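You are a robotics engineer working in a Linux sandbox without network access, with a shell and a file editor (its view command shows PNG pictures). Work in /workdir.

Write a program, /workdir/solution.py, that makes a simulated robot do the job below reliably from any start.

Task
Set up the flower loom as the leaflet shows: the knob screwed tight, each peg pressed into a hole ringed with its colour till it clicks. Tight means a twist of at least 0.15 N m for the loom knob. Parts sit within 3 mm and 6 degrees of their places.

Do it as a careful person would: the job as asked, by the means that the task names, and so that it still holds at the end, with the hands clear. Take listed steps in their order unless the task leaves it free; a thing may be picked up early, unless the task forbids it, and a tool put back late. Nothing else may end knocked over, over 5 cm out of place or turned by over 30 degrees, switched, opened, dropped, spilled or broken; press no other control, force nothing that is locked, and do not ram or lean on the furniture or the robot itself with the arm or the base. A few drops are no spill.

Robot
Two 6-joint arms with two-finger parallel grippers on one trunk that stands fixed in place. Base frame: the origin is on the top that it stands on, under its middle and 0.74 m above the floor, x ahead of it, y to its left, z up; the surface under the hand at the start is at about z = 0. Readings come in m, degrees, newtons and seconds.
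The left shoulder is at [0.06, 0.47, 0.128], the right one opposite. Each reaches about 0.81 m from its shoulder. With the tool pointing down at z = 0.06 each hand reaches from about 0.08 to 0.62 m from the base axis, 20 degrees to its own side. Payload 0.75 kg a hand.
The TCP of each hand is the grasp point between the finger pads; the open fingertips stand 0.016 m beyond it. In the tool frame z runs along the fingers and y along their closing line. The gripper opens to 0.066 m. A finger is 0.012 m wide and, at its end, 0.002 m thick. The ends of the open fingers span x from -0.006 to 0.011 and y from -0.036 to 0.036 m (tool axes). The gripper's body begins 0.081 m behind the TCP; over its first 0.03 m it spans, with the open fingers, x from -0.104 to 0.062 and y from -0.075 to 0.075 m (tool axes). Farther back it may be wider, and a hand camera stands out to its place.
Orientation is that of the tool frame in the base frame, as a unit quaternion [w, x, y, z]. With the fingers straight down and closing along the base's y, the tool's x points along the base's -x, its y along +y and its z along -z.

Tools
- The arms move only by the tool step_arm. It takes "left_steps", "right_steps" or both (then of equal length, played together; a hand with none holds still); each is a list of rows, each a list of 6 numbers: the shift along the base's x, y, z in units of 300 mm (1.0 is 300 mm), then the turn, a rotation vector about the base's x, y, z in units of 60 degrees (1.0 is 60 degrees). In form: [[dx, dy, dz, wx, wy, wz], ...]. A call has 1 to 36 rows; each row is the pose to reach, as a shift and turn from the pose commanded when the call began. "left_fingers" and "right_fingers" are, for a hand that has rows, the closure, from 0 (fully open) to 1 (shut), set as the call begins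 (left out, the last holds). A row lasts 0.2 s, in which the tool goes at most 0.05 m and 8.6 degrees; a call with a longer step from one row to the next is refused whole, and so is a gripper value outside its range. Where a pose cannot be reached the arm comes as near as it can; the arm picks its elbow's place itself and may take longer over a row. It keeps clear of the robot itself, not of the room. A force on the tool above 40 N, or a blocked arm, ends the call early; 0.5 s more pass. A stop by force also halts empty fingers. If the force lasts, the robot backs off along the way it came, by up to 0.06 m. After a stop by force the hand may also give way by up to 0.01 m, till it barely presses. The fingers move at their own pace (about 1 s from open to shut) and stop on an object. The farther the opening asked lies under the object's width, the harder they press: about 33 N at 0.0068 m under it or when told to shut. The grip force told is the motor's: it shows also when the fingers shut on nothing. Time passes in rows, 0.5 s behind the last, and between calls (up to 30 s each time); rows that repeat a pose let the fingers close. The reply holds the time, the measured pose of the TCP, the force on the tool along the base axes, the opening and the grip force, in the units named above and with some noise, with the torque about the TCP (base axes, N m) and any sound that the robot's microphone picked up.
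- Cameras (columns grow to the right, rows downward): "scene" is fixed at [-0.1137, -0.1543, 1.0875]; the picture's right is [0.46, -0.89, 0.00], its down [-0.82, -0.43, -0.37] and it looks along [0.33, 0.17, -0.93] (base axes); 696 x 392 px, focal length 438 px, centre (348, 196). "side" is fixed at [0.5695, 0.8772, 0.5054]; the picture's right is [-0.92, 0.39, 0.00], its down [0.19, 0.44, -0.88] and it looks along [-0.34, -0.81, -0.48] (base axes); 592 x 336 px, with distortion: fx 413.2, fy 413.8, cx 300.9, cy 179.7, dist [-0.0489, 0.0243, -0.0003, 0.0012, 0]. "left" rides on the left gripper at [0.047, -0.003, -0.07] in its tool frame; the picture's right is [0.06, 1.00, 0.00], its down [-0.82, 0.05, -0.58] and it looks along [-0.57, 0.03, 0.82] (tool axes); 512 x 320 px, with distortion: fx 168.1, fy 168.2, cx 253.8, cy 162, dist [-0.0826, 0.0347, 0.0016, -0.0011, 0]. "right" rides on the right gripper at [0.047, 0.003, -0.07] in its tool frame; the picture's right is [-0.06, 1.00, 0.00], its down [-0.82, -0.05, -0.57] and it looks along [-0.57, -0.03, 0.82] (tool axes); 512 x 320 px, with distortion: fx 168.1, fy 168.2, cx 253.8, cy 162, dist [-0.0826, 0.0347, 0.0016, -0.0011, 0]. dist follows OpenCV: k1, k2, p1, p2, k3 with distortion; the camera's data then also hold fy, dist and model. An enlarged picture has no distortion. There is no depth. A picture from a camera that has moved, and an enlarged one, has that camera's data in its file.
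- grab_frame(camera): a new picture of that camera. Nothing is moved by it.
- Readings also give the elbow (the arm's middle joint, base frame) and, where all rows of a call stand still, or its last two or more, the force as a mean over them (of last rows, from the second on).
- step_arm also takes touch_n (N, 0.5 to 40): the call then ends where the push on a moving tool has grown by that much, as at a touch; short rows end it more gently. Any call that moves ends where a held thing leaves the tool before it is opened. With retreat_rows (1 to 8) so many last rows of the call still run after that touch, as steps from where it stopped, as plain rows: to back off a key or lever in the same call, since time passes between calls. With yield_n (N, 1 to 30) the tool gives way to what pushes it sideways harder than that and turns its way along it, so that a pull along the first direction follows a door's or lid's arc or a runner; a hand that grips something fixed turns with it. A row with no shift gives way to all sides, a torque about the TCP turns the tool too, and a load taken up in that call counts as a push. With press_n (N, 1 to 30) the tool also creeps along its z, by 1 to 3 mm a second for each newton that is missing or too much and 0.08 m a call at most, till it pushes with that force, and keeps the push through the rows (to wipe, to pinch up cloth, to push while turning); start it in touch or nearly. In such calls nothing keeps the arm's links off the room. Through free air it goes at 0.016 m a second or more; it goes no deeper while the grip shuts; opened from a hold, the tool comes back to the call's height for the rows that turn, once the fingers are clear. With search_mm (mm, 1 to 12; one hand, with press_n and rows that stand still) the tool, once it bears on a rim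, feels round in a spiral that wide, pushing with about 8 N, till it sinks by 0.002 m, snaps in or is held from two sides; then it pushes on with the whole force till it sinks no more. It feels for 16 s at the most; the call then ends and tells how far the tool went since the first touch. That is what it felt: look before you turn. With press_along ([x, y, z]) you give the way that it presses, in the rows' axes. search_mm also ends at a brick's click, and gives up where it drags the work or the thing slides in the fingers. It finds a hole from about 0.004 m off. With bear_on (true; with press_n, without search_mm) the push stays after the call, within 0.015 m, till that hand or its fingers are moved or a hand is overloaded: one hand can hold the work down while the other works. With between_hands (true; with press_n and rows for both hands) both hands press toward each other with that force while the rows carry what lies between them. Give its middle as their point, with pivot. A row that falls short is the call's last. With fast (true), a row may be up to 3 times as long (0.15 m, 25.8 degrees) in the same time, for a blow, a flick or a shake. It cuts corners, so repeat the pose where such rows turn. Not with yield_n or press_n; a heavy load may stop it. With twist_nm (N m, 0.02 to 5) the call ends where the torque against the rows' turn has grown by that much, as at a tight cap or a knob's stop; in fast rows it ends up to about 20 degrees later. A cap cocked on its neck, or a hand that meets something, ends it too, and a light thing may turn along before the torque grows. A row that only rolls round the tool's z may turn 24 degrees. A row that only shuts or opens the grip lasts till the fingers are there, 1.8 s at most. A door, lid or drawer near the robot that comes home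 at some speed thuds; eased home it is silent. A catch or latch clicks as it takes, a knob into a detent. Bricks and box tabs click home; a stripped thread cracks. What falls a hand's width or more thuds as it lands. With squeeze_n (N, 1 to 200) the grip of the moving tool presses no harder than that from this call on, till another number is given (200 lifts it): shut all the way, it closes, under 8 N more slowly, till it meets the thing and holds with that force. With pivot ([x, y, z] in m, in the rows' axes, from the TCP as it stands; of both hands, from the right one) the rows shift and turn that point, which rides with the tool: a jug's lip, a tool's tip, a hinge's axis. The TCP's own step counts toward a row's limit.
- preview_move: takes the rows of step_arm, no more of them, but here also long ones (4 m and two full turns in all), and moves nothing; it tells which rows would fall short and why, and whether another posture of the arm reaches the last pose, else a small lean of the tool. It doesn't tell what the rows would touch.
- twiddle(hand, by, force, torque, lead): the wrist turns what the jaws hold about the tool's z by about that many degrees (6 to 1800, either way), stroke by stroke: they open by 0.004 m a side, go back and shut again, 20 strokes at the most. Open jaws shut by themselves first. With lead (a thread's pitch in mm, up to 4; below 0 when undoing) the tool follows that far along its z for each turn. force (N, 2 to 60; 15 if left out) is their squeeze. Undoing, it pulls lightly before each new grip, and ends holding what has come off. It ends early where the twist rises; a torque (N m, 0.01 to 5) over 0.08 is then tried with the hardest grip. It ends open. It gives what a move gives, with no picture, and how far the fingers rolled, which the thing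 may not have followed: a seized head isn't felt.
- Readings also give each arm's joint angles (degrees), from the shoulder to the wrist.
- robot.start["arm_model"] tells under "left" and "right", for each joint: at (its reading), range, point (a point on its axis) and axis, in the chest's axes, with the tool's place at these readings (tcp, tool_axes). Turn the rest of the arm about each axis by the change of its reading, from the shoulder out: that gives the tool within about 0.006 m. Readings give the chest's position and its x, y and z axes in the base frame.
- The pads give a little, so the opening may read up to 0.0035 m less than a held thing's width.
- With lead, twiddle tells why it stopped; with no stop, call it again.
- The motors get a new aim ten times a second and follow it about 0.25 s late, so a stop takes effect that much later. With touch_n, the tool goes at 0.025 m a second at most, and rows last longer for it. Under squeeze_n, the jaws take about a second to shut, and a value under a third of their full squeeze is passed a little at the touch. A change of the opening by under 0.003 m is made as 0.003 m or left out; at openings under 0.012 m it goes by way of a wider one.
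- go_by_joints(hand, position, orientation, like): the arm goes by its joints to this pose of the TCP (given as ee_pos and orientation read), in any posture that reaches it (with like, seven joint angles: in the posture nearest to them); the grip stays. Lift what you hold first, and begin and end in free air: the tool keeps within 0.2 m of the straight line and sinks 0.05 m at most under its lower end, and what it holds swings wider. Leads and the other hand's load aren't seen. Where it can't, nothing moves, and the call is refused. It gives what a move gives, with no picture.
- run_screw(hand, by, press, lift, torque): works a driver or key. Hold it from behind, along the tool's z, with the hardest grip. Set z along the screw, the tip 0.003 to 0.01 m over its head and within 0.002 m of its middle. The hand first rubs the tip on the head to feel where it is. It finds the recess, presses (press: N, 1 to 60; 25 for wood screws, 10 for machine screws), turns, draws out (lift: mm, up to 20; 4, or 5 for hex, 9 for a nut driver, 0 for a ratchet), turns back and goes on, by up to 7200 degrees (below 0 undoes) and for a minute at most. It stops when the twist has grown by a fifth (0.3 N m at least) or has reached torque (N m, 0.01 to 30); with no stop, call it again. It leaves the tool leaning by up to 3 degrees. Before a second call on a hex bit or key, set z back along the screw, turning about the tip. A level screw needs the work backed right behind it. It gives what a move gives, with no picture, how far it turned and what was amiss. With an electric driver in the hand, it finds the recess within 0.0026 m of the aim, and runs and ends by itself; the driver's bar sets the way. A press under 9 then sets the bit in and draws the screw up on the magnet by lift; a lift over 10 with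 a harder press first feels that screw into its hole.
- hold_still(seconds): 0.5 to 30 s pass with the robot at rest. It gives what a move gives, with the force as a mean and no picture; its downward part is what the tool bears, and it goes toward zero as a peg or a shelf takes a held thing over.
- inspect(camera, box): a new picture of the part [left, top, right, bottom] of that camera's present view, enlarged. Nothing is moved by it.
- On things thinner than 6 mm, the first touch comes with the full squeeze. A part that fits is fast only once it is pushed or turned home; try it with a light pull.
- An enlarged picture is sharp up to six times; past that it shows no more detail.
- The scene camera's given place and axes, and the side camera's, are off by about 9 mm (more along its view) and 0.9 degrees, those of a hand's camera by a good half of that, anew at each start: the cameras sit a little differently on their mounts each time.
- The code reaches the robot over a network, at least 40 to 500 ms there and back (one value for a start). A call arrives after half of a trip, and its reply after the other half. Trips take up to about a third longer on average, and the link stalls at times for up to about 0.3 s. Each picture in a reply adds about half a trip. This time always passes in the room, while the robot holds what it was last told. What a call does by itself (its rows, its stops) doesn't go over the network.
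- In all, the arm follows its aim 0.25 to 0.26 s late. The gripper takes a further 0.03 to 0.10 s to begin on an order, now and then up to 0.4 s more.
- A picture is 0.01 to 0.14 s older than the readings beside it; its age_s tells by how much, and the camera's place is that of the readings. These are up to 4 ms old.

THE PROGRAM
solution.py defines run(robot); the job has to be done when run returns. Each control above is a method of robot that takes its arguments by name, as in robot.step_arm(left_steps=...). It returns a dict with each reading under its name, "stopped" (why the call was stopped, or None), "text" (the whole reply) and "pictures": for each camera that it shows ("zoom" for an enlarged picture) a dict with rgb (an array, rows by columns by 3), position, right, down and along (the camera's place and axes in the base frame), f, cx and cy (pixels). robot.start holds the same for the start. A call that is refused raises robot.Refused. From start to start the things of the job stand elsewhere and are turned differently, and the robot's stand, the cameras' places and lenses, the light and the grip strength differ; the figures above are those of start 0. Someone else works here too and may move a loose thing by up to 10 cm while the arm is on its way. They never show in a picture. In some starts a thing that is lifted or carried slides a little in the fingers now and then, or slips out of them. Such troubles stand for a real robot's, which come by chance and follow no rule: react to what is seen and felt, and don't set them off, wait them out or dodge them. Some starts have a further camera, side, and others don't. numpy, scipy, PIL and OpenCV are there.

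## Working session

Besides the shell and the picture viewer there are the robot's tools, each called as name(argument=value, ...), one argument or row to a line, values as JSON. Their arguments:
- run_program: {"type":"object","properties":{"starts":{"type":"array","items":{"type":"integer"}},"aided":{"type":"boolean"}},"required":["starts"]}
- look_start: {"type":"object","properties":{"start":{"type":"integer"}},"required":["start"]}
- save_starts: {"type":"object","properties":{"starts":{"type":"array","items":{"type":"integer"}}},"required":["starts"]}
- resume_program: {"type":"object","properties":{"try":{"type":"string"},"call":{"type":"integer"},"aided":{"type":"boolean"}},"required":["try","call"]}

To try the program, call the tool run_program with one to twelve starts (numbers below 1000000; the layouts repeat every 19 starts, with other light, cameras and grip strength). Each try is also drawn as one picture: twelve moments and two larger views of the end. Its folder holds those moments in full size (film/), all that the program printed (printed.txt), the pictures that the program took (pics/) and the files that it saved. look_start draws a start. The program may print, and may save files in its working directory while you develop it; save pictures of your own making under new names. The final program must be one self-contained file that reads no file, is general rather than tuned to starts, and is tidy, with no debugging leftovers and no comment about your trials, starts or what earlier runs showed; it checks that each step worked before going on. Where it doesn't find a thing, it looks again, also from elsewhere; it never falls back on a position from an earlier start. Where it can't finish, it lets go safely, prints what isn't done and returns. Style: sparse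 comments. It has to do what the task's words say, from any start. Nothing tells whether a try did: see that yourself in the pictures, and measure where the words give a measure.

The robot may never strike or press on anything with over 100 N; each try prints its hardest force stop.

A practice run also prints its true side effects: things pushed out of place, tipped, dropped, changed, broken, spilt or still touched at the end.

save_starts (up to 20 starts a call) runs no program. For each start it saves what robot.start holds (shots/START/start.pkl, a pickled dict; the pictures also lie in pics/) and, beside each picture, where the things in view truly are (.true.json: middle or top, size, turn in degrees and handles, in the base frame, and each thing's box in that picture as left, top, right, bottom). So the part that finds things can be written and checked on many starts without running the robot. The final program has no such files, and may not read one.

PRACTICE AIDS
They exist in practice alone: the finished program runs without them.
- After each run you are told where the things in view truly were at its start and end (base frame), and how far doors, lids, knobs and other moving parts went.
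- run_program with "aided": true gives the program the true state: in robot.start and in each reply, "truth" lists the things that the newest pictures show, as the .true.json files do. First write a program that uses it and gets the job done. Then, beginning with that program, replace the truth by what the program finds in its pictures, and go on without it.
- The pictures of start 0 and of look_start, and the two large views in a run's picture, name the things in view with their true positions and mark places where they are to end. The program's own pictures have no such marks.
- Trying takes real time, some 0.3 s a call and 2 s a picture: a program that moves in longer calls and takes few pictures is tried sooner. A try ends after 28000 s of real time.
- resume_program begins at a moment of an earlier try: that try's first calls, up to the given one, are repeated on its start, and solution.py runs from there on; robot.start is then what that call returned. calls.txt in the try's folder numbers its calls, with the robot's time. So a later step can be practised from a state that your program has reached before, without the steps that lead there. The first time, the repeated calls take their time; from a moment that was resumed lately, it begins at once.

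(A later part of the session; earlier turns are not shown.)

```bash
cd /workdir && cat src/a_base.py src/b_view.py src/c_parts.py
```

```text
"""Assembles the flower loom: ring, disc and knob, then the pegs colour by colour."""
import itertools
from collections import Counter

import cv2
import numpy as np
from scipy import ndimage
from scipy.optimize import least_squares
from scipy.spatial.distance import cdist

MM = 1e-3
DEG = np.pi / 180
UP = np.array([0., 0., 1.])
DOWN = np.diag([-1., 1., -1.])


class Failed(Exception):
    pass


class Missed(Failed):
    """A thing was not where the hand or its camera sought it."""


class Stopped(Failed):
    """The robot ended a move early."""


# ---------------------------------------------------------------- geometry

def unit(v):
    return np.asarray(v, float) / np.linalg.norm(v)


def rot(v):
    return cv2.Rodrigues(np.asarray(v, float))[0]


def rotvec(R):
    return cv2.Rodrigues(np.ascontiguousarray(R[:3, :3], float))[0].ravel()


def pose(R=np.eye(3), p=(0, 0, 0)):
    T = np.eye(4)
    T[:3, :3], T[:3, 3] = R, p
    return T


def flat(x, y, z, yaw):
    return pose(rot(UP * yaw), (x, y, z))


def inv(T):
    return pose(T[:3, :3].T, -T[:3, :3].T @ T[:3, 3])


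def apply(T, points):
    return np.asarray(points) @ T[:3, :3].T + T[:3, 3]


def shifted(T, d):
    return pose(T[:3, :3], T[:3, 3] + d)


def backed(T, d):
    return shifted(T, -T[:3, 2] * d)


def nudged(T, x):
    return pose(rot(x[3:6]) @ T[:3, :3], T[:3, 3] + x[:3])


def difference(A, B):
    return np.r_[A[:3, 3] - B[:3, 3], rotvec(A[:3, :3] @ B[:3, :3].T)]


def axes(x, z):
    z = unit(z)
    y = unit(np.cross(z, x))
    return np.c_[np.cross(y, z), y, z]


def yaw_of(T):
    return np.arctan2(T[1, 0], T[0, 0])


def tilt_of(T):
    return np.arccos(np.clip(T[2, 2], -1, 1))


def levelled(T):
    return flat(*T[:3, 3], yaw_of(T))


def wrap(angle, period=2 * np.pi):
    return (angle + period / 2) % period - period / 2


def polar(radius, angles, z=0.):
    angles = np.asarray(angles, float)
    return np.stack([radius * np.cos(angles), radius * np.sin(angles), np.full_like(angles, z)], -1)


def dist(a, b):
    return np.linalg.norm(np.asarray(a) - b, axis=-1)


def quaternion_matrix(q):
    w, x, y, z = unit(q)
    return np.array([[1 - 2 * (y * y + z * z), 2 * (x * y - w * z), 2 * (x * z + w * y)],
                     [2 * (x * y + w * z), 1 - 2 * (x * x + z * z), 2 * (y * z - w * x)],
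                     [2 * (x * z - w * y), 2 * (y * z + w * x), 1 - 2 * (x * x + y * y)]])


def quaternion(R):
    v = rotvec(R)
    angle = np.linalg.norm(v)
    return np.r_[np.cos(angle / 2), v * np.sinc(angle / (2 * np.pi)) / 2]


def solve(misses, x, scales, rounds=25):
    """Damped least squares; `scales` are sizes of comparable weight for the unknowns."""
    r, damping = misses(x), 1e-3
    for _ in range(rounds):
        J = np.array([(misses(x + d * .02) - r) / .02 for d in np.diag(scales)]).T
        H = J.T @ J
        for _ in range(6):
            step = -np.linalg.solve(H + damping * np.diag(np.diag(H) + 1e-6), J.T @ r)
            trial = misses(x + step * scales)
            if trial @ trial < r @ r:
                break
            damping *= 8
        else:
            break
        x, r, damping = x + step * scales, trial, damping / 4
        if np.abs(step).max() < .02:
            break
    return x, r @ r

# ---------------------------------------------------------------- pictures

def camera_pose(picture):
    return pose(axes(picture['right'], picture['along']), picture['position'])


def grown(mask, pixels):
    return (cv2.distanceTransform(1 - mask, cv2.DIST_L2, 3) <= pixels).astype(np.uint8)


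def blobs(mask, least):
    """The pixels of each patch of a mask with at least that area."""
    count, labels, stats, _ = cv2.connectedComponentsWithStats(mask.astype(np.uint8))
    return [np.argwhere(labels == k)[:, ::-1] for k in range(1, count) if stats[k, 4] >= least]


class View:
    """An undistorted picture with the pose of its camera."""

    def __init__(self, picture, T, arm=None, q=None):
        self.rgb, self.f, self.T, self.arm, self.q = picture['rgb'], picture['f'], T, arm, q
        self.centre = np.array([picture['cx'], picture['cy']])
        self.size = np.array(self.rgb.shape[1::-1])
        self.hidden = np.zeros(self.rgb.shape[:2], np.uint8)
        self.balance((0, 0))

    def balance(self, tint):
        self.tint, self._scores = tint, None

    def project(self, points):
        c = apply(inv(self.T), points)
        return c[..., :2] / np.maximum(c[..., 2:], 1e-3) * self.f + self.centre

    def shows(self, points, margin=0):
        px = self.project(points)
        return ((px >= margin) & (px <= self.size - 1 - margin)).all(-1)

    def clear(self, point, margin=8):
        return self.shows(point, margin) and not self.sample(self.hidden, self.project([point]))[0]

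    def steepness(self, point):
        return unit(self.T[:3, 3] - point)[2]

    def rays(self, px):
        n = (np.asarray(px, float) - self.centre) / self.f
        d = np.concatenate([n, np.ones_like(n[..., :1])], -1) @ self.T[:3, :3].T
        return d / np.linalg.norm(d, axis=-1, keepdims=True)

    def on_plane(self, px, z):
        d = self.rays(px)
        return self.T[:3, 3] + d * (z - self.T[2, 3]) / np.minimum(d[..., 2:], -1e-3)

    def scale(self, point):
        """Pixels per metre at a point."""
        return self.f / max(apply(inv(self.T), point)[2], 1e-3)

    def score(self, colour):
        """Above 1 where a pixel has that colour, whatever its brightness."""
        if self._scores is None:
            smooth = cv2.GaussianBlur(self.rgb.astype(np.float32), (0, 0), .7)
            log = np.log(smooth + 4)
            u, v = log[..., 0] - log[..., 1] - self.tint[0], log[..., 2] - log[..., 1] - self.tint[1]
            light = smooth.max(-1)
            lit = np.clip(light / 30, 0, 1)
            self._scores = dict(
                purple=np.minimum(v / .25, (u + .1) / .1) * lit, red=np.minimum((u + .6 * v) / .5, (u - v) / .3) * lit,
                teal=-u / .4 * lit, yellow=(-v - .7 * np.maximum(u, 0)) / .55 * lit,
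                wood=u / .1, u=u, v=v, light=light, pale=smooth.min(-1))
        return self._scores[colour]

    def sample(self, image, px):
        return ndimage.map_coordinates(image, [px[..., 1], px[..., 0]], order=1, mode='nearest')

    def mask(self, colour):
        return (self.score(colour) > 1).astype(np.uint8)

    def edge(self, mask, within, count):
        """Points on the edge of a mask, where the picture is half way between the colours on both sides."""
        contours, _ = cv2.findContours(mask & grown(within, 3), cv2.RETR_EXTERNAL, cv2.CHAIN_APPROX_NONE)
        px = np.vstack([c[:, 0] for c in contours] + [np.zeros((0, 2))])
        px = px[((px > 3) & (px < self.size - 4)).all(1) & (self.sample(within & ~self.hidden, px) > .5)]
        px = px[np.linspace(0, len(px) - 1, min(count, len(px))).astype(int)]
        soft = cv2.GaussianBlur(mask.astype(np.float32), (0, 0), 2)
        inward = np.stack([self.sample(cv2.Sobel(soft, cv2.CV_32F, *d), px) for d in ((1, 0), (0, 1))], -1)
        inward /= dist(inward, 0)[:, None] + 1e-9
        steps = np.linspace(-3, 3, 13)[:, None]
        for _ in range(2):
            across = px[:, None] - inward[:, None] * steps
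            colours = np.stack([self.sample(self.rgb[..., k].astype(np.float32), across) for k in range(3)], -1)
            colours -= colours[:, -2:].mean(1, keepdims=True)
            contrast = colours[:, :2].mean(1)
            share = np.einsum('nkc,nc->nk', colours, contrast) / (dist(contrast, 0)[:, None] ** 2 + 1)
            px = px - inward * (np.clip(share, -.2, 1.2).mean(1, keepdims=True) - .5) * 6.5
        return px[dist(contrast, 0) > 14]

    def outline(self, mask, within, count=120):
        return self.T[:3, 3], self.rays(self.edge(mask, within, count))

    def hull(self, points):
        mask = np.zeros(self.rgb.shape[:2], np.uint8)
        px = np.clip(self.project(points), -4000, 4000)
        cv2.fillConvexPoly(mask, cv2.convexHull(np.round(px).astype(np.int32)), 1)
        return mask

    def rims(self, colour):
        """Middles and diameters, in pixels, of the whole coloured rims round holes."""
        contours, tree = cv2.findContours(self.mask(colour), cv2.RETR_CCOMP, cv2.CHAIN_APPROX_NONE)
        found = []
        for i, contour in enumerate(contours):
            px = contour[:, 0]
            if tree[0, i, 3] >= 0 or tree[0, i, 2] < 0 or len(px) < 16:
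                continue
            if px.min() < 1 or (px > self.size - 2).any():
                continue
            middle, (minor, major), _ = cv2.fitEllipse(contour)
            if minor > .35 * major and abs(cv2.contourArea(contour) / (np.pi * minor * major / 4) - 1) < .035:
                found.append((*middle, major))
        return np.array(found).reshape(-1, 3)


# ---------------------------------------------------------------- the parts

RIM = 8.5 * MM
PLATE, PLATE_TOP, WHEEL_TOP, STUD_TOP = 98 * MM, 28 * MM, 42 * MM, 70 * MM


class Rims:
    """Holes with coloured rims, in the plane z = 0."""

    def __init__(self, holes, tints):
        self.holes, self.tints = np.array(holes), np.array(tints)

    def spot(self, view, T, reach):
        """The whole rims that show near where this pose puts them, as (hole numbers, pixels)."""
        holes, index, px = apply(T, self.holes), [], []
        for colour in sorted(set(self.tints)):
            for *middle, size in view.rims(colour):
                away = np.where(self.tints == colour, dist(view.project(holes), middle), np.inf)
                scale = view.scale(holes[away.argmin()])
                if away.min() < reach * scale and .7 < size / scale / (2 * RIM) < 1.8:
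                    index.append(away.argmin())
                    px.append(middle)
        return np.array(index, int), np.array(px)

    def misses(self, T, view, index, px):
        """How far, in mm, the rims were seen from where this pose puts them."""
        holes = apply(T, self.holes[index])
        return ((view.project(holes) - px) / view.scale(holes.mean(0)) / MM).ravel()

    def landings(self, T, eye, rays, colour):
        """For rays at rims of one colour: where each lands, from the nearest hole, and that hole's number."""
        eye, rays = apply(inv(T), eye), rays @ T[:3, :3]
        points, own = eye - rays * eye[2] / rays[:, 2:], np.flatnonzero(self.tints == colour)
        index = own[cdist(points, self.holes[own]).argmin(1)]
        return (points - self.holes[index])[:, :2], index

    def gaps(self, T, outlines):
        return np.concatenate([dist(self.landings(T, *outline)[0], 0) - RIM for outline in outlines])

    def trace(self, T, views, give, reach):
        """Fits the pose to all that shows of the rims' edges; returns it and the share seen of each rim."""
        start, give, scales = T, np.array(give), np.repeat([MM, .01], 3)
        edges = [(*view.outline(view.mask(colour), 1 - view.hidden, 3000), colour) for view in views for colour in sorted(set(self.tints))]
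        whole = [(view, *found) for view in views for found in [self.spot(view, T, reach)] if len(found[0])]
        if sum(len(index) for _, index, _ in whole) > 2:
            misses = lambda x: np.concatenate([self.misses(nudged(start, x), *sighting) for sighting in whole] + [.15 * x / give])
            x = least_squares(misses, np.zeros(6), x_scale=give, loss='soft_l1', f_scale=.3).x
        else:
            steps = np.linspace(-reach, reach, 2 * int(reach / (1.5 * MM)) + 1)
            sparse = [(eye, rays[::len(rays) // 250 + 1], colour) for eye, rays, colour in edges]
            x = max((np.array([a, b, 0, 0, 0, 0]) for a in steps for b in steps),
                    key=lambda x: np.exp(-(self.gaps(nudged(start, x), sparse) / MM) ** 2).sum())
        for band in (2.2 * MM, MM):
            outlines = []
            for eye, rays, colour in edges:
                rays = rays[np.abs(self.gaps(nudged(start, x), [(eye, rays, colour)])) < band]
                outlines.append((eye, rays[::len(rays) // 200 + 1], colour))

            def misses(x):
                gaps = self.gaps(nudged(start, x), outlines) / (band / 3)
                return np.r_[.3 * gaps / np.hypot(1, gaps), x / give]

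            x, _ = solve(misses, x, scales, 12)
        seen = np.zeros((len(self.holes), 12), bool)
        for outline in outlines:
            points, index = self.landings(nudged(start, x), *outline)
            on = np.abs(dist(points, 0) - RIM) < .5 * MM
            seen[index[on], (np.arctan2(*points[on].T) // (np.pi / 6)).astype(int) % 12] = True
        note('   trace', sum(len(w[1]) for w in whole), seen.sum(1))
        return nudged(start, x), seen.mean(1)


class Wheel(Rims):
    """The ring or the disc. Its frame lies in its top face, with x through a hole of the first colour."""

    def __init__(self, name, colours, circle, turn, tubes):
        super().__init__(polar(circle, np.arange(8) * np.pi / 4), colours * 4)
        self.name, self.colours, self.circle, self.turn = name, colours, circle, turn
        self.tubes = np.array(tubes) * MM
        self.radius = self.tubes[0, 0]
        self.balls = np.c_[polar(circle, np.arange(24) * np.pi / 12, -7 * MM), [13 * MM] * 24]

    def middle(self, T):
        return T[:3, 3]

    def cover(self, view, T):
        return view.hull(apply(T, np.vstack([polar(r, np.arange(24) * np.pi / 12, z) for r, *ends, _ in self.tubes for z in ends])))

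    def match(self, view, z, yaw=0.):
        """The wheel's pose, taken as level at height z, and its rims as (hole numbers, pixels)."""
        rims = np.array([(k, *r) for k, colour in enumerate(self.colours) for r in view.rims(colour)]).reshape(-1, 4)
        places = view.on_plane(rims[:, 1:3], z)
        sizes = np.array([r[3] / view.scale(p) / (2 * RIM) for r, p in zip(rims, places)])
        keep = (sizes > .7) & (sizes < 1.8)
        kind, px, xy = rims[keep, 0].astype(int), rims[keep, 1:3], places[keep] @ [1, 1j, 0]
        model = self.holes @ [1, 1j, 0]
        best = (2, None, None)
        for i, j in itertools.combinations(range(len(xy)), 2):
            for k in range(kind[j], 8, 2):
                if k == kind[i]:
                    continue
                turn = (xy[j] - xy[i]) / (model[k] - model[kind[i]])
                if abs(abs(turn) - 1) > .15:
                    continue
                gaps = np.abs(xy[:, None] - xy[i] - turn * (model - model[kind[i]]))
                gaps[kind[:, None] != np.arange(8) % 2] = 1
                misses = gaps.min(1) / (.15 * self.circle)
                quality = np.clip(1 - misses ** 2, 0, 1).sum()
                if quality > best[0] + 1e-6:
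                    best = (quality, misses < 1, gaps.argmin(1))
        if best[0] < 2.5:
            return None
        xy, px, index = xy[best[1]], px[best[1]], best[2][best[1]]
        turn = np.angle(np.vdot(model[index] - model[index].mean(), xy - xy.mean()))
        middle = xy.mean() - np.exp(1j * turn) * model[index].mean()
        quarters = int(np.round(wrap(turn - yaw) / (np.pi / 2)))
        return flat(middle.real, middle.imag, z, turn - quarters * np.pi / 2), (index + 2 * quarters) % 8, px


RING = Wheel('ring', ('teal', 'yellow'), 75 * MM, 0, [(88, -14, 0, 62)])
DISC = Wheel('disc', ('purple', 'red'), 43 * MM, 22.5 * DEG, [(56, -14, 0, 0), (15, 0, 16, 0)])


class Solid:
    """A turned part, given by its outline (mm along z from the top, mm of radius)."""

    CELL, PAD = .2 * MM, 30 * MM

    def __init__(self, name, outline, tubes):
        self.name, self.outline, self.tubes = name, np.array(outline) * MM, np.array(tubes) * MM
        self.length, self.radius = self.outline.max(0)
        shape = np.round((self.outline.max(0) + [2 * self.PAD, self.PAD]) / self.CELL).astype(int)
        cells = np.moveaxis(np.indices(shape), 0, -1) * self.CELL - [self.PAD, 0]
        corners = np.vstack([[0, 0], self.outline, [self.length, 0]])
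        self.depth = np.min([dist(cells, a + np.clip((cells - a) @ (b - a) / ((b - a) @ (b - a)), 0, 1)[..., None] * (b - a))
                             for a, b in zip(corners, corners[1:])], 0)
        self.depth[cells[..., 1] < np.interp(cells[..., 0], *self.outline.T, left=-1, right=-1)] *= -1
        self.balls = np.array([(0, 0, s, self.radius) for s in np.linspace(self.radius, self.length - self.radius, 7)])

    def middle(self, T):
        return T[:3, 3] + T[:3, 2] * self.length / 2

    def at(self, middle, axis):
        axis = unit(axis)
        return pose(axes(UP if abs(axis[2]) < .9 else [1, 0, 0], axis), middle - axis * self.length / 2)

    def gaps(self, T, eye, rays):
        """How far each ray passes from the surface; below 0 where it cuts the part."""
        eye, rays = apply(inv(T), eye), rays @ T[:3, :3]
        reach = np.hypot(self.length / 2, self.radius)
        t = rays @ (UP * self.length / 2 - eye)
        for span in (np.linspace(-reach, reach, 31), np.linspace(-reach, reach, 13) / 18):
            x, y, z = (eye[k] + (t[:, None] + span) * rays[:, k:k + 1] for k in range(3))
            depth = ndimage.map_coordinates(self.depth, [(z + self.PAD) / self.CELL, np.hypot(x, y) / self.CELL], order=1, mode='nearest')
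            t = t + span[depth.argmin(1)]
        return depth.min(1)

    def cover(self, view, T):
        """The pixels that the part takes up."""
        rings = [apply(T, polar(r, np.arange(16) * np.pi / 8, s)) for s, r in self.outline]
        return np.bitwise_or.reduce([view.hull(np.vstack(pair)) for pair in zip(rings, rings[1:])])

    def fit(self, T, outlines, give, coarse=True):
        """Moves the part till it touches the rays of the outlines, given as (eye, rays)."""
        middle = self.middle(T)

        def posed(x):
            R = T[:3, :3] @ rot([x[3], x[4], 0])
            return pose(R, middle + x[:3] - R[:, 2] * self.length / 2)

        def misses(x, scale):
            gaps = np.concatenate([self.gaps(posed(x), eye, rays) for eye, rays in outlines]) / scale
            return np.r_[np.sign(gaps) * np.sqrt(np.log1p(gaps ** 2)) if scale > MM else gaps / np.hypot(1, gaps), x / give]

        x = np.zeros(5)
        for scale in [2 * MM] * coarse + [.6 * MM]:
            x, _ = solve(lambda x: misses(x, scale), x, np.repeat([MM, .04], [3, 2]), 12)
        return posed(x)

    def overlap(self, T, shots):
        """The share of the part that lies on the masks of the shots, given as (view, mask)."""
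        both = seen = 0
        for view, mask in shots:
            cover, area = self.cover(view, T) & ~view.hidden, view.scale(self.middle(T)) ** 2
            both, seen = both + (cover & mask).sum() / area, seen + cover.sum() / area
        return both / (seen + (5 * MM) ** 2)

    def trace(self, T, shots, give, reaches=(7 * MM, 2.5 * MM)):
        """Fits the part to the edges of the masks near it; returns its pose and overlap."""
        count = 40 + 120 // max(1, len(shots))
        for reach in reaches:
            outlines = [view.outline(mask, grown(self.cover(view, T), reach * view.scale(self.middle(T))), count) for view, mask in shots]
            outlines = [(eye, rays) for eye, rays in outlines if len(rays) > 8]
            if not outlines:
                return T, 0.
            T = self.fit(T, outlines, np.array(give), reach > 3 * MM)
        return T, self.overlap(T, shots)


PEG = Solid('peg', [(0, 3.9), (2.6, 5.9), (6.5, 5.9), (8.7, 4.4), (32.7, 4.4), (35.2, 6), (36.9, 6), (37, 2.9), (47, 2.9), (48, 1.8)],
            [(6, 0, 8, 0), (4.4, 0, 48, 0), (6, 34, 37, 0)])
KNOB = Solid('knob', [(0, 12.5), (4, 13.7), (16, 13.7), (20, 12.5)], [(14, 0, 20, 0)])
COLOURS = ('purple', 'red', 'teal', 'yellow')


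class Thing:
    """A part on the table, on the loom or in a hand."""

    def __init__(self, part, T, colour=None):
        self.part, self.T, self.colour, self.tries = part, T, colour, 0

    @property
    def middle(self):
        return self.part.middle(self.T)

    def blocks(self):
        return [tube(self.T, *size) for size in self.part.tubes]
```

```bash
cd /workdir && cat src/d_arm.py src/e_room.py src/f_calib.py
```

```text
# ---------------------------------------------------------------- arms

JOINTS = [0, 1, 3, 4, 5, 6]
OPEN = 66 * MM
TIP = np.array([3, 0, 15]) * MM
AHEAD = 10 * DEG


def hand_balls():
    """The shut hand as balls in the tool frame: place, radius and the side of the finger that each rides on."""
    balls = []
    for side, z in itertools.product((1, -1), np.r_[15:-9:-2, -13:-62:-7]):
        r = 0 if z > -10 else 5
        low, high = np.interp(-z, [-15, 0, 20, 60], [-2.5, -7.5, -15, -28]), np.interp(-z, [-15, 0, 20, 60], [8.5, 11.5, 16.5, 28])
        inner, outer = .14 * (15 - z), 1.7 + .47 * (15 - z)
        for x in np.linspace(low + r, high - r, int((high - low) / (3 + r)) + 1):
            balls += [(x, side * y, z, r, side) for y in (inner + r, outer - r)]
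    balls += [(x, y, -88, 20, 0) for x in (-12, 12) for y in range(-60, 61, 20)]
    balls += [(x, 0, z, 20, 0) for x in (28, 44) for z in (-88, -100)]
    balls += [(x, y, z, 20, 0) for x in (-40, -60, -80, -100) for y in (-6, 6) for z in (-106, -128)]
    balls += [(0, 0, z, 35, 0) for z in range(-125, -230, -25)]
    return np.array(balls) * [MM, MM, MM, MM, 1]


HAND = hand_balls()
HAND_BODY = np.r_[np.flatnonzero(HAND[:, 2] < -20 * MM), len(HAND) + np.arange(11)]


def hand_at(T, opening):
    places = HAND[:, :3] + np.outer(HAND[:, 4], [0, opening / 2, 0])
    return np.c_[apply(T, places), HAND[:, 3]]


class Arm:
    """Poses and `q` are calibrated ones; `aim` is the command, in the motors' own angles."""

    STIFFNESS = np.array([43, 265, 227, 10.4, 37, 10.4])

    def __init__(self, robot, name):
        self.robot, self.name = robot, name
        start, model = robot.start, robot.start['arm_model'][name]
        chest = np.array(start['chest position'])
        self.zero = np.radians(model['at'])[JOINTS]
        self.limits = np.radians(model['range'])[JOINTS]
        self.points = np.array(model['point'])[JOINTS] + chest
        self.axes = np.array([unit(model['axis'][j]) for j in JOINTS])
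        x, _, z = model['tool_axes']
        self.home = pose(axes(x, z), model['tcp'] + chest)
        self.shoulder = self.points[1]
        self.side = np.sign(self.shoulder[1])
        self.lens = start['pictures'][name]
        self.given_mount = inv(self.home) @ camera_pose(self.lens)
        self.mount = self.given_mount.copy()
        self.offset = np.zeros(6)
        self.aim = self.zero.copy()
        self.slack = np.zeros(6)
        self.bias = np.zeros(6)
        self.held, self.grip = None, np.eye(4)
        self.tint = (0, 0)
        self.heard = ''
        self.adrift, self.parked = True, False
        self.read(start)

    def chain(self, q):
        T, points, spin = np.eye(4), [], []
        for p, a, angle in zip(self.points, self.axes, q - self.zero):
            points.append(T[:3, :3] @ p + T[:3, 3])
            spin.append(T[:3, :3] @ a)
            R = rot(a * angle)
            T = T @ pose(R, p - R @ p)
        return T @ self.home, np.array(points), np.array(spin)

    def fk(self, q):
        return self.chain(q)[0]

    def jacobian(self, q):
        T, points, spin = self.chain(q)
        return T, np.vstack([np.cross(spin, T[:3, 3] - points).T, spin.T])

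    def ik(self, T, margin=6 * DEG):
        """The posture with the elbow up and the wrist bent down, or None."""
        upper, fore = self.points[2] - self.shoulder, self.points[4] - self.points[2]
        a, b = dist(upper, 0), dist(fore, 0)
        wrist = T[:3, 3] - dist(self.home[:3, 3], self.points[4]) * T[:3, 2] - self.shoulder
        span = dist(wrist, 0)
        if not .1 < span < (a + b) * (1 - margin / 15):
            return None
        rise = np.arcsin(wrist[2] / span)
        high = rise + np.arccos((a * a + span * span - b * b) / (2 * a * span))
        low = rise - np.arccos((b * b + span * span - a * a) / (2 * b * span))
        bearing = np.arctan2(wrist[1], wrist[0])
        lift = np.arctan2(upper[2], upper[:2] @ unit(fore[:2])) - high
        forearm = rot(UP * bearing) @ rot([0, -low, 0])
        z, x = T[:3, 2] @ forearm, T[:3, 0] @ forearm
        roll, bend = np.arctan2(-z[1], -z[2]), np.arccos(np.clip(z[0], -1, 1))
        x = x @ rot([-roll, 0, 0]) @ rot([0, bend, 0])
        q = np.array([bearing * self.axes[0, 2], self.zero[1] + lift, self.zero[2] + np.arcsin(fore[2] / b) - low - lift,
                      roll * self.axes[3] @ -unit(fore), bend, np.arctan2(x[1], -x[2]) * self.axes[5] @ self.home[:3, 2]])
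        inside = (q > self.limits[:, 0] + margin) & (q < self.limits[:, 1] - margin)
        return q if inside.all() and bend > 3 * margin and abs(roll) < 130 * DEG else None

    def polished(self, q, T):
        F, J = self.jacobian(q)
        return q + np.linalg.solve(J, difference(T, F))

    def balls(self, q, opening=None):
        T, joints, _ = self.chain(q)
        links = np.vstack([np.linspace(joints[1], joints[2], 7), np.linspace(joints[2], joints[4], 7)])[3:]
        load = self.held.part.balls if self.held else np.zeros((0, 4))
        load = np.c_[apply(T @ self.grip, load[:, :3]), load[:, 3]]
        return np.vstack([hand_at(T, self.width if opening is None else opening), np.c_[links, np.where(dist(links, joints[2]) < .02, 55, 35) * MM], load])

    def refined(self, q, T):
        """Joint readings sharpened by a pose reading."""
        F, J = self.jacobian(q)
        weight = 1 / np.r_[[.12 * MM] * 3, [.06 * DEG] * 3]
        A = np.vstack([J * weight[:, None], np.eye(6) / (.06 * DEG)])
        return q + np.linalg.lstsq(A, np.r_[difference(T, F) * weight, np.zeros(6)], rcond=None)[0]

    def read(self, reply):
        get = lambda key: reply[f'{self.name}_{key}']
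        T = pose(quaternion_matrix(get('orientation')), get('ee_pos'))
        self.motors = self.refined(np.radians(get('joint angles'))[JOINTS], T)
        self.width, self.force = get('gripper_width'), np.array(get('ft_force'))
        self.twist = -T[:3, 2] @ get('ft_torque')
        self.reply = reply
        self.heard += ' '.join(line for line in reply.get('text', '').splitlines() if line.startswith('heard'))

    @property
    def q(self):
        return self.motors + self.offset

    @property
    def T(self):
        return self.fk(self.q)

    def stretch(self, q):
        return dist(self.chain(q)[1][4, :2], self.shoulder[:2])

    def sag(self, q):
        """Where the joints rest, beside their command, but for friction."""
        return np.array([0, 2.2 * self.stretch(q), .5, 0, 0, 0]) * DEG + self.bias

    def friction(self, q):
        return np.array([.11, .25 + self.stretch(q), .35, .15, .15, .15]) * DEG

    @property
    def goal(self):
        """The posture in which the present command should leave a free arm."""
        return self.aim + self.sag(self.aim) - self.slack + self.offset

    def anchor(self):
        """Rows are relative to the last command; this makes that command a known one."""
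        self.bias = np.zeros(6)
        self.aim = self.motors - self.sag(self.motors)
        T = self.fk(self.aim)
        self.read(self.robot.go_by_joints(hand=self.name, position=T[:3, 3].tolist(), orientation=quaternion(T).tolist()))
        self.slack = np.clip(self.aim + self.sag(self.aim) - self.motors, -self.friction(self.aim), self.friction(self.aim))
        self.adrift = False

    def lose_track(self):
        """After a stop the command is the pose at which the arm was then."""
        self.bias, self.slack, self.adrift = np.zeros(6), np.zeros(6), True
        self.aim = self.motors - self.sag(self.motors) * (.5 if self.reply['stopped'] else 1)

    def play(self, aims, opening=None, **options):
        if opening is not None:
            options[f'{self.name}_fingers'] = float(np.clip(1 - opening / OPEN, 0, 1))
        for k in range(0, len(aims), 36):
            part, before = aims[k:k + 36], self.fk(self.aim)
            rows = [(difference(self.fk(q), before) / np.repeat([.3, 60 * DEG], 3)).tolist() for q in part]
            self.read(self.robot.step_arm(**{f'{self.name}_steps': rows}, **options))
            if self.reply['stopped'] or 'out of reach' in self.reply['text']:
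                self.lose_track()
                raise Stopped(f'the {self.name} arm was stopped: {self.reply["stopped"] or "out of reach"}')
            band = self.friction(part[-1])
            for aim in part:
                self.aim, self.slack = aim, np.clip(self.slack + aim - self.aim, -band, band)
        return self.reply

    def follow(self, postures, speed=.2, rest=2, **options):
        """Runs through postures with a soft start and end, leading each joint by its friction."""
        path = np.array([self.goal, *postures])
        fine = np.concatenate([np.linspace(a, b, 6, endpoint=False) for a, b in zip(path, path[1:])] + [path[-1:]])
        poses = [self.fk(q) for q in fine]
        steps = np.array([difference(b, a) for a, b in zip(poses, poses[1:])])
        turn_rate = min(34, 10 + 150 * speed) * DEG
        seconds = np.maximum(dist(steps[:, :3], 0) / min(speed, .17), dist(steps[:, 3:], 0) / turn_rate)
        clock = np.r_[0, np.cumsum(np.maximum(seconds, np.abs(np.diff(fine, axis=0)).max(1) / (50 * DEG)) + 1e-9)]
        n = int(np.ceil(clock[-1] / .2))
        pace = np.ones(1) if n < 2 else np.r_[.5, np.ones(n - 1), .5]
        ticks = np.r_[0, np.cumsum(pace)] / pace.sum() * clock[-1]
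        marks = np.array([np.interp(ticks, clock, column) for column in fine.T]).T - self.offset
        aims, slack = [], self.slack
        for before, q in zip(marks, marks[1:]):
            band = self.friction(q)
            slack = np.clip(slack + (q - before) * band / (.12 * DEG), -band, band)
            aims.append(q - self.sag(q) + slack)
        return self.play(aims + aims[-1:] * rest, **options)

    def straight(self, T, q=None):
        start = self.fk(self.goal if q is None else q)
        d = difference(T, start)
        n = int(max(dist(d[:3], 0) / .012, dist(d[3:], 0) / (8 * DEG))) + 1
        poses = [nudged(start, d * k / n) for k in range(1, n + 1)]
        postures = [self.ik(P, margin=DEG) for P in poses]
        if any(q is None for q in postures):
            return None
        return [self.polished(q, P) for q, P in zip(postures, poses)]

    def line(self, T, speed=.1, **options):
        postures = self.straight(T)
        if postures is None:
            raise Failed(f'the {self.name} hand cannot reach {np.round(T[:3, 3], 3)}')
        return self.follow(postures, speed, **options)

    def miss(self, T, point=TIP):
        return apply(inv(T) @ self.T, point) - point

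    def glide(self, T, speed=.04, **options):
        """A slow line through free air; what the joints fall short by is made up for in the next moves."""
        self.line(T, speed, **options)
        self.bias = self.bias + .6 * (self.q - self.goal)

    def line_up(self, T, way, across, point=TIP):
        """Comes along `way` to T, and comes again while a point of the tool ends out of line."""
        for attempt in range(4):
            if attempt:
                self.line(shifted(T, -way * 10 * MM), .06, rest=1)
            self.glide(T)
            if dist(np.cross(apply(self.T, point) - apply(T, point), way), 0) < across * (1 + attempt / 5):
                return

    def lean(self, q, force, rest=2):
        """Commands the posture q with so much more as makes the soft joints push with that force."""
        F, J = self.jacobian(q)
        torque = J.T @ np.r_[force, np.cross(F[:3, :3] @ TIP, force)]
        return self.follow([q + torque / self.STIFFNESS], .03, rest)

    def roll(self, angle, step=15 * DEG, **options):
        """Turns the tool about its own z, by the last joint alone."""
        n, turn = int(abs(angle) / step) + 1, np.eye(6)[5] * angle * np.sign(self.axes[5] @ self.home[:3, 2])
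        self.play([self.aim + turn * k / n for k in (*range(1, n + 1), n, n)], **options)

    def fingers(self, opening, **options):
        rows = 2 + int(5 * abs(opening - self.width) / OPEN)
        return self.play([self.aim] * rows, opening, **options)

    def viewpoint(self, target, R, distance):
        """The pose with orientation R from which the target shows clear of the fingers."""
        return pose(R, target - R @ (np.array([-np.sin(AHEAD), 0, np.cos(AHEAD)]) * distance + self.mount[:3, 3]))

    def look(self, point=None, radius=None, box=None):
        """An enlarged picture of a ball of that radius, of a box, or the whole view."""
        size = np.array(self.lens['rgb'].shape[1::-1], float)
        middle, half = size / 2, size / 2
        if point is not None:
            c = apply(inv(self.T @ self.mount), point)
            depth = max(c[2], .02)
            n = c[:2] / depth
            k1, k2 = self.lens.get('dist', [0, 0])[:2]
            middle = n * (1 + k1 * (n @ n) + k2 * (n @ n) ** 2) * self.lens['f'] + [self.lens['cx'], self.lens['cy']]
            half = size / size[1] * np.clip(radius / depth * self.lens['f'] * (1 + n @ n / 2), size[1] / 12, size[1] / 2)
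            middle = np.clip(middle, half, size - half)
        box = np.r_[middle - half, middle + half] if box is None else np.tile(size, 2) * box
        picture = self.robot.inspect(camera=self.name, box=np.round(box).astype(int).tolist())['pictures']['zoom']
        self.motors = self.refined(self.motors, camera_pose(picture) @ inv(self.given_mount))
        view = View(picture, self.T @ self.mount, self, self.motors.copy())
        view.balance(self.tint)
        fingers = hand_at(self.T, self.width)[:, :3]
        for side in (1, -1):
            view.hidden |= view.hull(fingers[(HAND[:, 4] == side) & (HAND[:, 2] > -45 * MM)])
        grow = int(1.6 * MM * view.scale(self.T[:3, 3])) | 1
        view.hidden = cv2.dilate(view.hidden, np.ones((grow, grow)))
        return view

    def placed(self, view):
        view.T = self.fk(view.q + self.offset) @ self.mount
        return view


# ---------------------------------------------------------------- obstacles and paths

class Block:
    """A box, or with `bore` a tube along z, given by its middle and half sizes."""

    def __init__(self, T, half, bore=None):
        self.back, self.half, self.bore = inv(T), np.array(half), bore
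        self.middle, self.size = T[:3, 3], dist(half, 0)

    def gaps(self, points):
        d = np.abs(apply(self.back, points))
        if self.bore is None:
            d -= self.half
        else:
            out = np.hypot(d[:, 0], d[:, 1])
            d = np.c_[np.maximum(out - self.half[0], self.bore - out if self.bore else -1), d[:, 2] - self.half[1]]
        return dist(np.maximum(d, 0), 0) + np.minimum(d.max(1), 0)


def tube(T, radius, low, high, bore=0.):
    return Block(T @ flat(0, 0, (low + high) / 2, 0), (radius, (high - low) / 2), bore)


def box(T, low, high):
    return Block(T @ pose(p=np.add(low, high) / 2), np.subtract(high, low) / 2)


def base_blocks(T):
    dowels = [tube(T @ pose(p=p), 3 * MM, 0, 38 * MM) for p in polar(75 * MM, np.radians([22.5, 112.5, 202.5, 292.5]))]
    return [box(T, (-PLATE, -PLATE, 0), (PLATE, PLATE, PLATE_TOP)), tube(T, 11 * MM, 0, 40 * MM), tube(T, 4 * MM, 0, STUD_TOP)] + dowels


def tray_blocks(T):
    bars = [box(T, np.array([x - 11, -83, 0]) * MM, np.array([x + 11, 83, 18]) * MM) for x in (-22, 22)]
    return [box(T, np.array([-41, -105, -10]) * MM, np.array([249, 105, 6]) * MM)] + bars


def clearance(balls, blocks):
    middle = balls[:, :3].mean(0)
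    reach = (dist(balls[:, :3], middle) + balls[:, 3]).max() + .04
    near = [b for b in blocks if dist(b.middle, middle) < reach + b.size]
    return min([(b.gaps(balls[:, :3]) - balls[:, 3]).min() for b in near] + [.04])


def thinned(balls):
    return balls[(balls[:, 3] > 5 * MM) | (np.arange(len(balls)) % 7 == 0)]


def between(a, b):
    return (cdist(a[:, :3], b[:, :3]) - a[:, 3:] - b[:, 3]).min()


def leg_is_free(arm, a, b, blocks, other, margin):
    n = int(np.abs(b - a)[:5].sum() / (3 * DEG) + abs(b - a)[5] / (8 * DEG)) + 2
    for part in np.array_split(np.linspace(a, b, n + 1)[1:], max(1, n // 6)):
        balls = np.vstack([thinned(arm.balls(q)) for q in part])
        if clearance(balls, blocks) < margin or between(balls, other) < margin + 5 * MM:
            return False
    return True


def route(arm, q, blocks, other):
    """Postures that lead clear of everything from where the arm is to q, or None."""
    start, other = arm.goal, thinned(other.balls(other.q))
    ends = np.vstack([thinned(arm.balls(p)) for p in (start, q)])
    margin = min(.02, .8 * min(clearance(ends, blocks), between(ends, other) - 5 * MM) - MM)

    def raised(p, height):
        T = arm.fk(p)
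        out = T[:3, 3] - arm.shoulder
        inward = -unit(out * [1, 1, 0]) * np.clip(dist(out[:2], 0) - .42, 0, .1) * height / .1
        return arm.ik(shifted(T, UP * height + inward), margin=2 * DEG)

    def detours():
        for a, b in ((0, 0), (.05, 0), (0, .05), (.05, .05), (.11, .11)):
            yield [raised(start, a)] * (a > 0) + [raised(q, b)] * (b > 0)
        rng = np.random.default_rng(0)
        for k in range(250):
            middle = start + (q - start) * rng.uniform(.2, .8) + rng.normal(size=6) * [12, 12, 12, 10, 10, 25] * DEG * (1 + k / 100)
            middle = arm.ik(shifted(arm.fk(middle), UP * .05))
            yield [raised(start, .04)] * (k % 2) + [middle] + [raised(q, .04)] * (k // 2 % 2)

    for vias in detours():
        path = [start, *vias, q]
        if all(p is not None for p in vias) and all(leg_is_free(arm, a, b, blocks, other, margin) for a, b in zip(path, path[1:])):
            return path[1:]
    return None


# ---------------------------------------------------------------- calibration

CORNER = np.array([8.5, 0, 15.5]) * MM


def fingertips(views):
    """The pixels of the two open fingers' inner tip corners, from pictures of one box with changing background."""
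    lightest = np.max([v.score('light') / np.percentile(v.score('light'), 75) for v in views], 0)
    mask = cv2.morphologyEx((lightest < .56).astype(np.uint8), cv2.MORPH_OPEN, np.ones((3, 3)))
    count, labels, stats, middles = cv2.connectedComponentsWithStats(mask)
    if count < 3:
        return None
    corners = []
    for side, label in zip((-1, 1), sorted(1 + np.argsort(stats[1:, 4])[-2:], key=lambda k: middles[k, 0])):
        rows, columns = np.nonzero(labels == label)
        k = (rows + side * columns * .8).argmin()
        corners.append((columns[k], rows[k]))
    return np.array(corners, float)


def calibrate(arms, wheels, sightings, tips):
    """Fits joint offsets, camera mounts and the wheels' poses to the rims and fingertips seen; returns the misses."""
    start = dict(wheels)
    give = np.r_[np.tile([.05] * 6 + [5 * MM] * 3 + [.008] * 3, len(arms)), np.tile([.03, .03, .03, .03, .1], len(wheels))]

    def misses(x):
        parts = iter(np.split(x, np.cumsum([6, 6] * len(arms) + [5] * len(wheels))))
        for arm in arms:
            arm.offset, mount = next(parts), next(parts)
            arm.mount = nudged(arm.given_mount, mount)
        for wheel in wheels:
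            wheels[wheel] = nudged(start[wheel], np.insert(next(parts), 2, 0))
        out = [wheel.misses(wheels[wheel], view.arm.placed(view), index, px) for wheel, view, index, px in sightings]
        for view, width, px in tips:
            view.T = view.arm.mount
            out.append(((view.project(CORNER + np.outer([-.5, .5], [0, width, 0])) - px) / view.scale(CORNER) / MM).ravel())
        return out

    x = np.zeros(len(give))
    for loss, scale in (('soft_l1', 1), ('cauchy', .5)):
        x = least_squares(lambda x: np.r_[np.concatenate(misses(x)), .2 * x / give], x, x_scale=give, loss=loss,
                          f_scale=scale, max_nfev=40).x
    return np.array([np.median(np.abs(m)) for m in misses(x)[:len(sightings)]])
```

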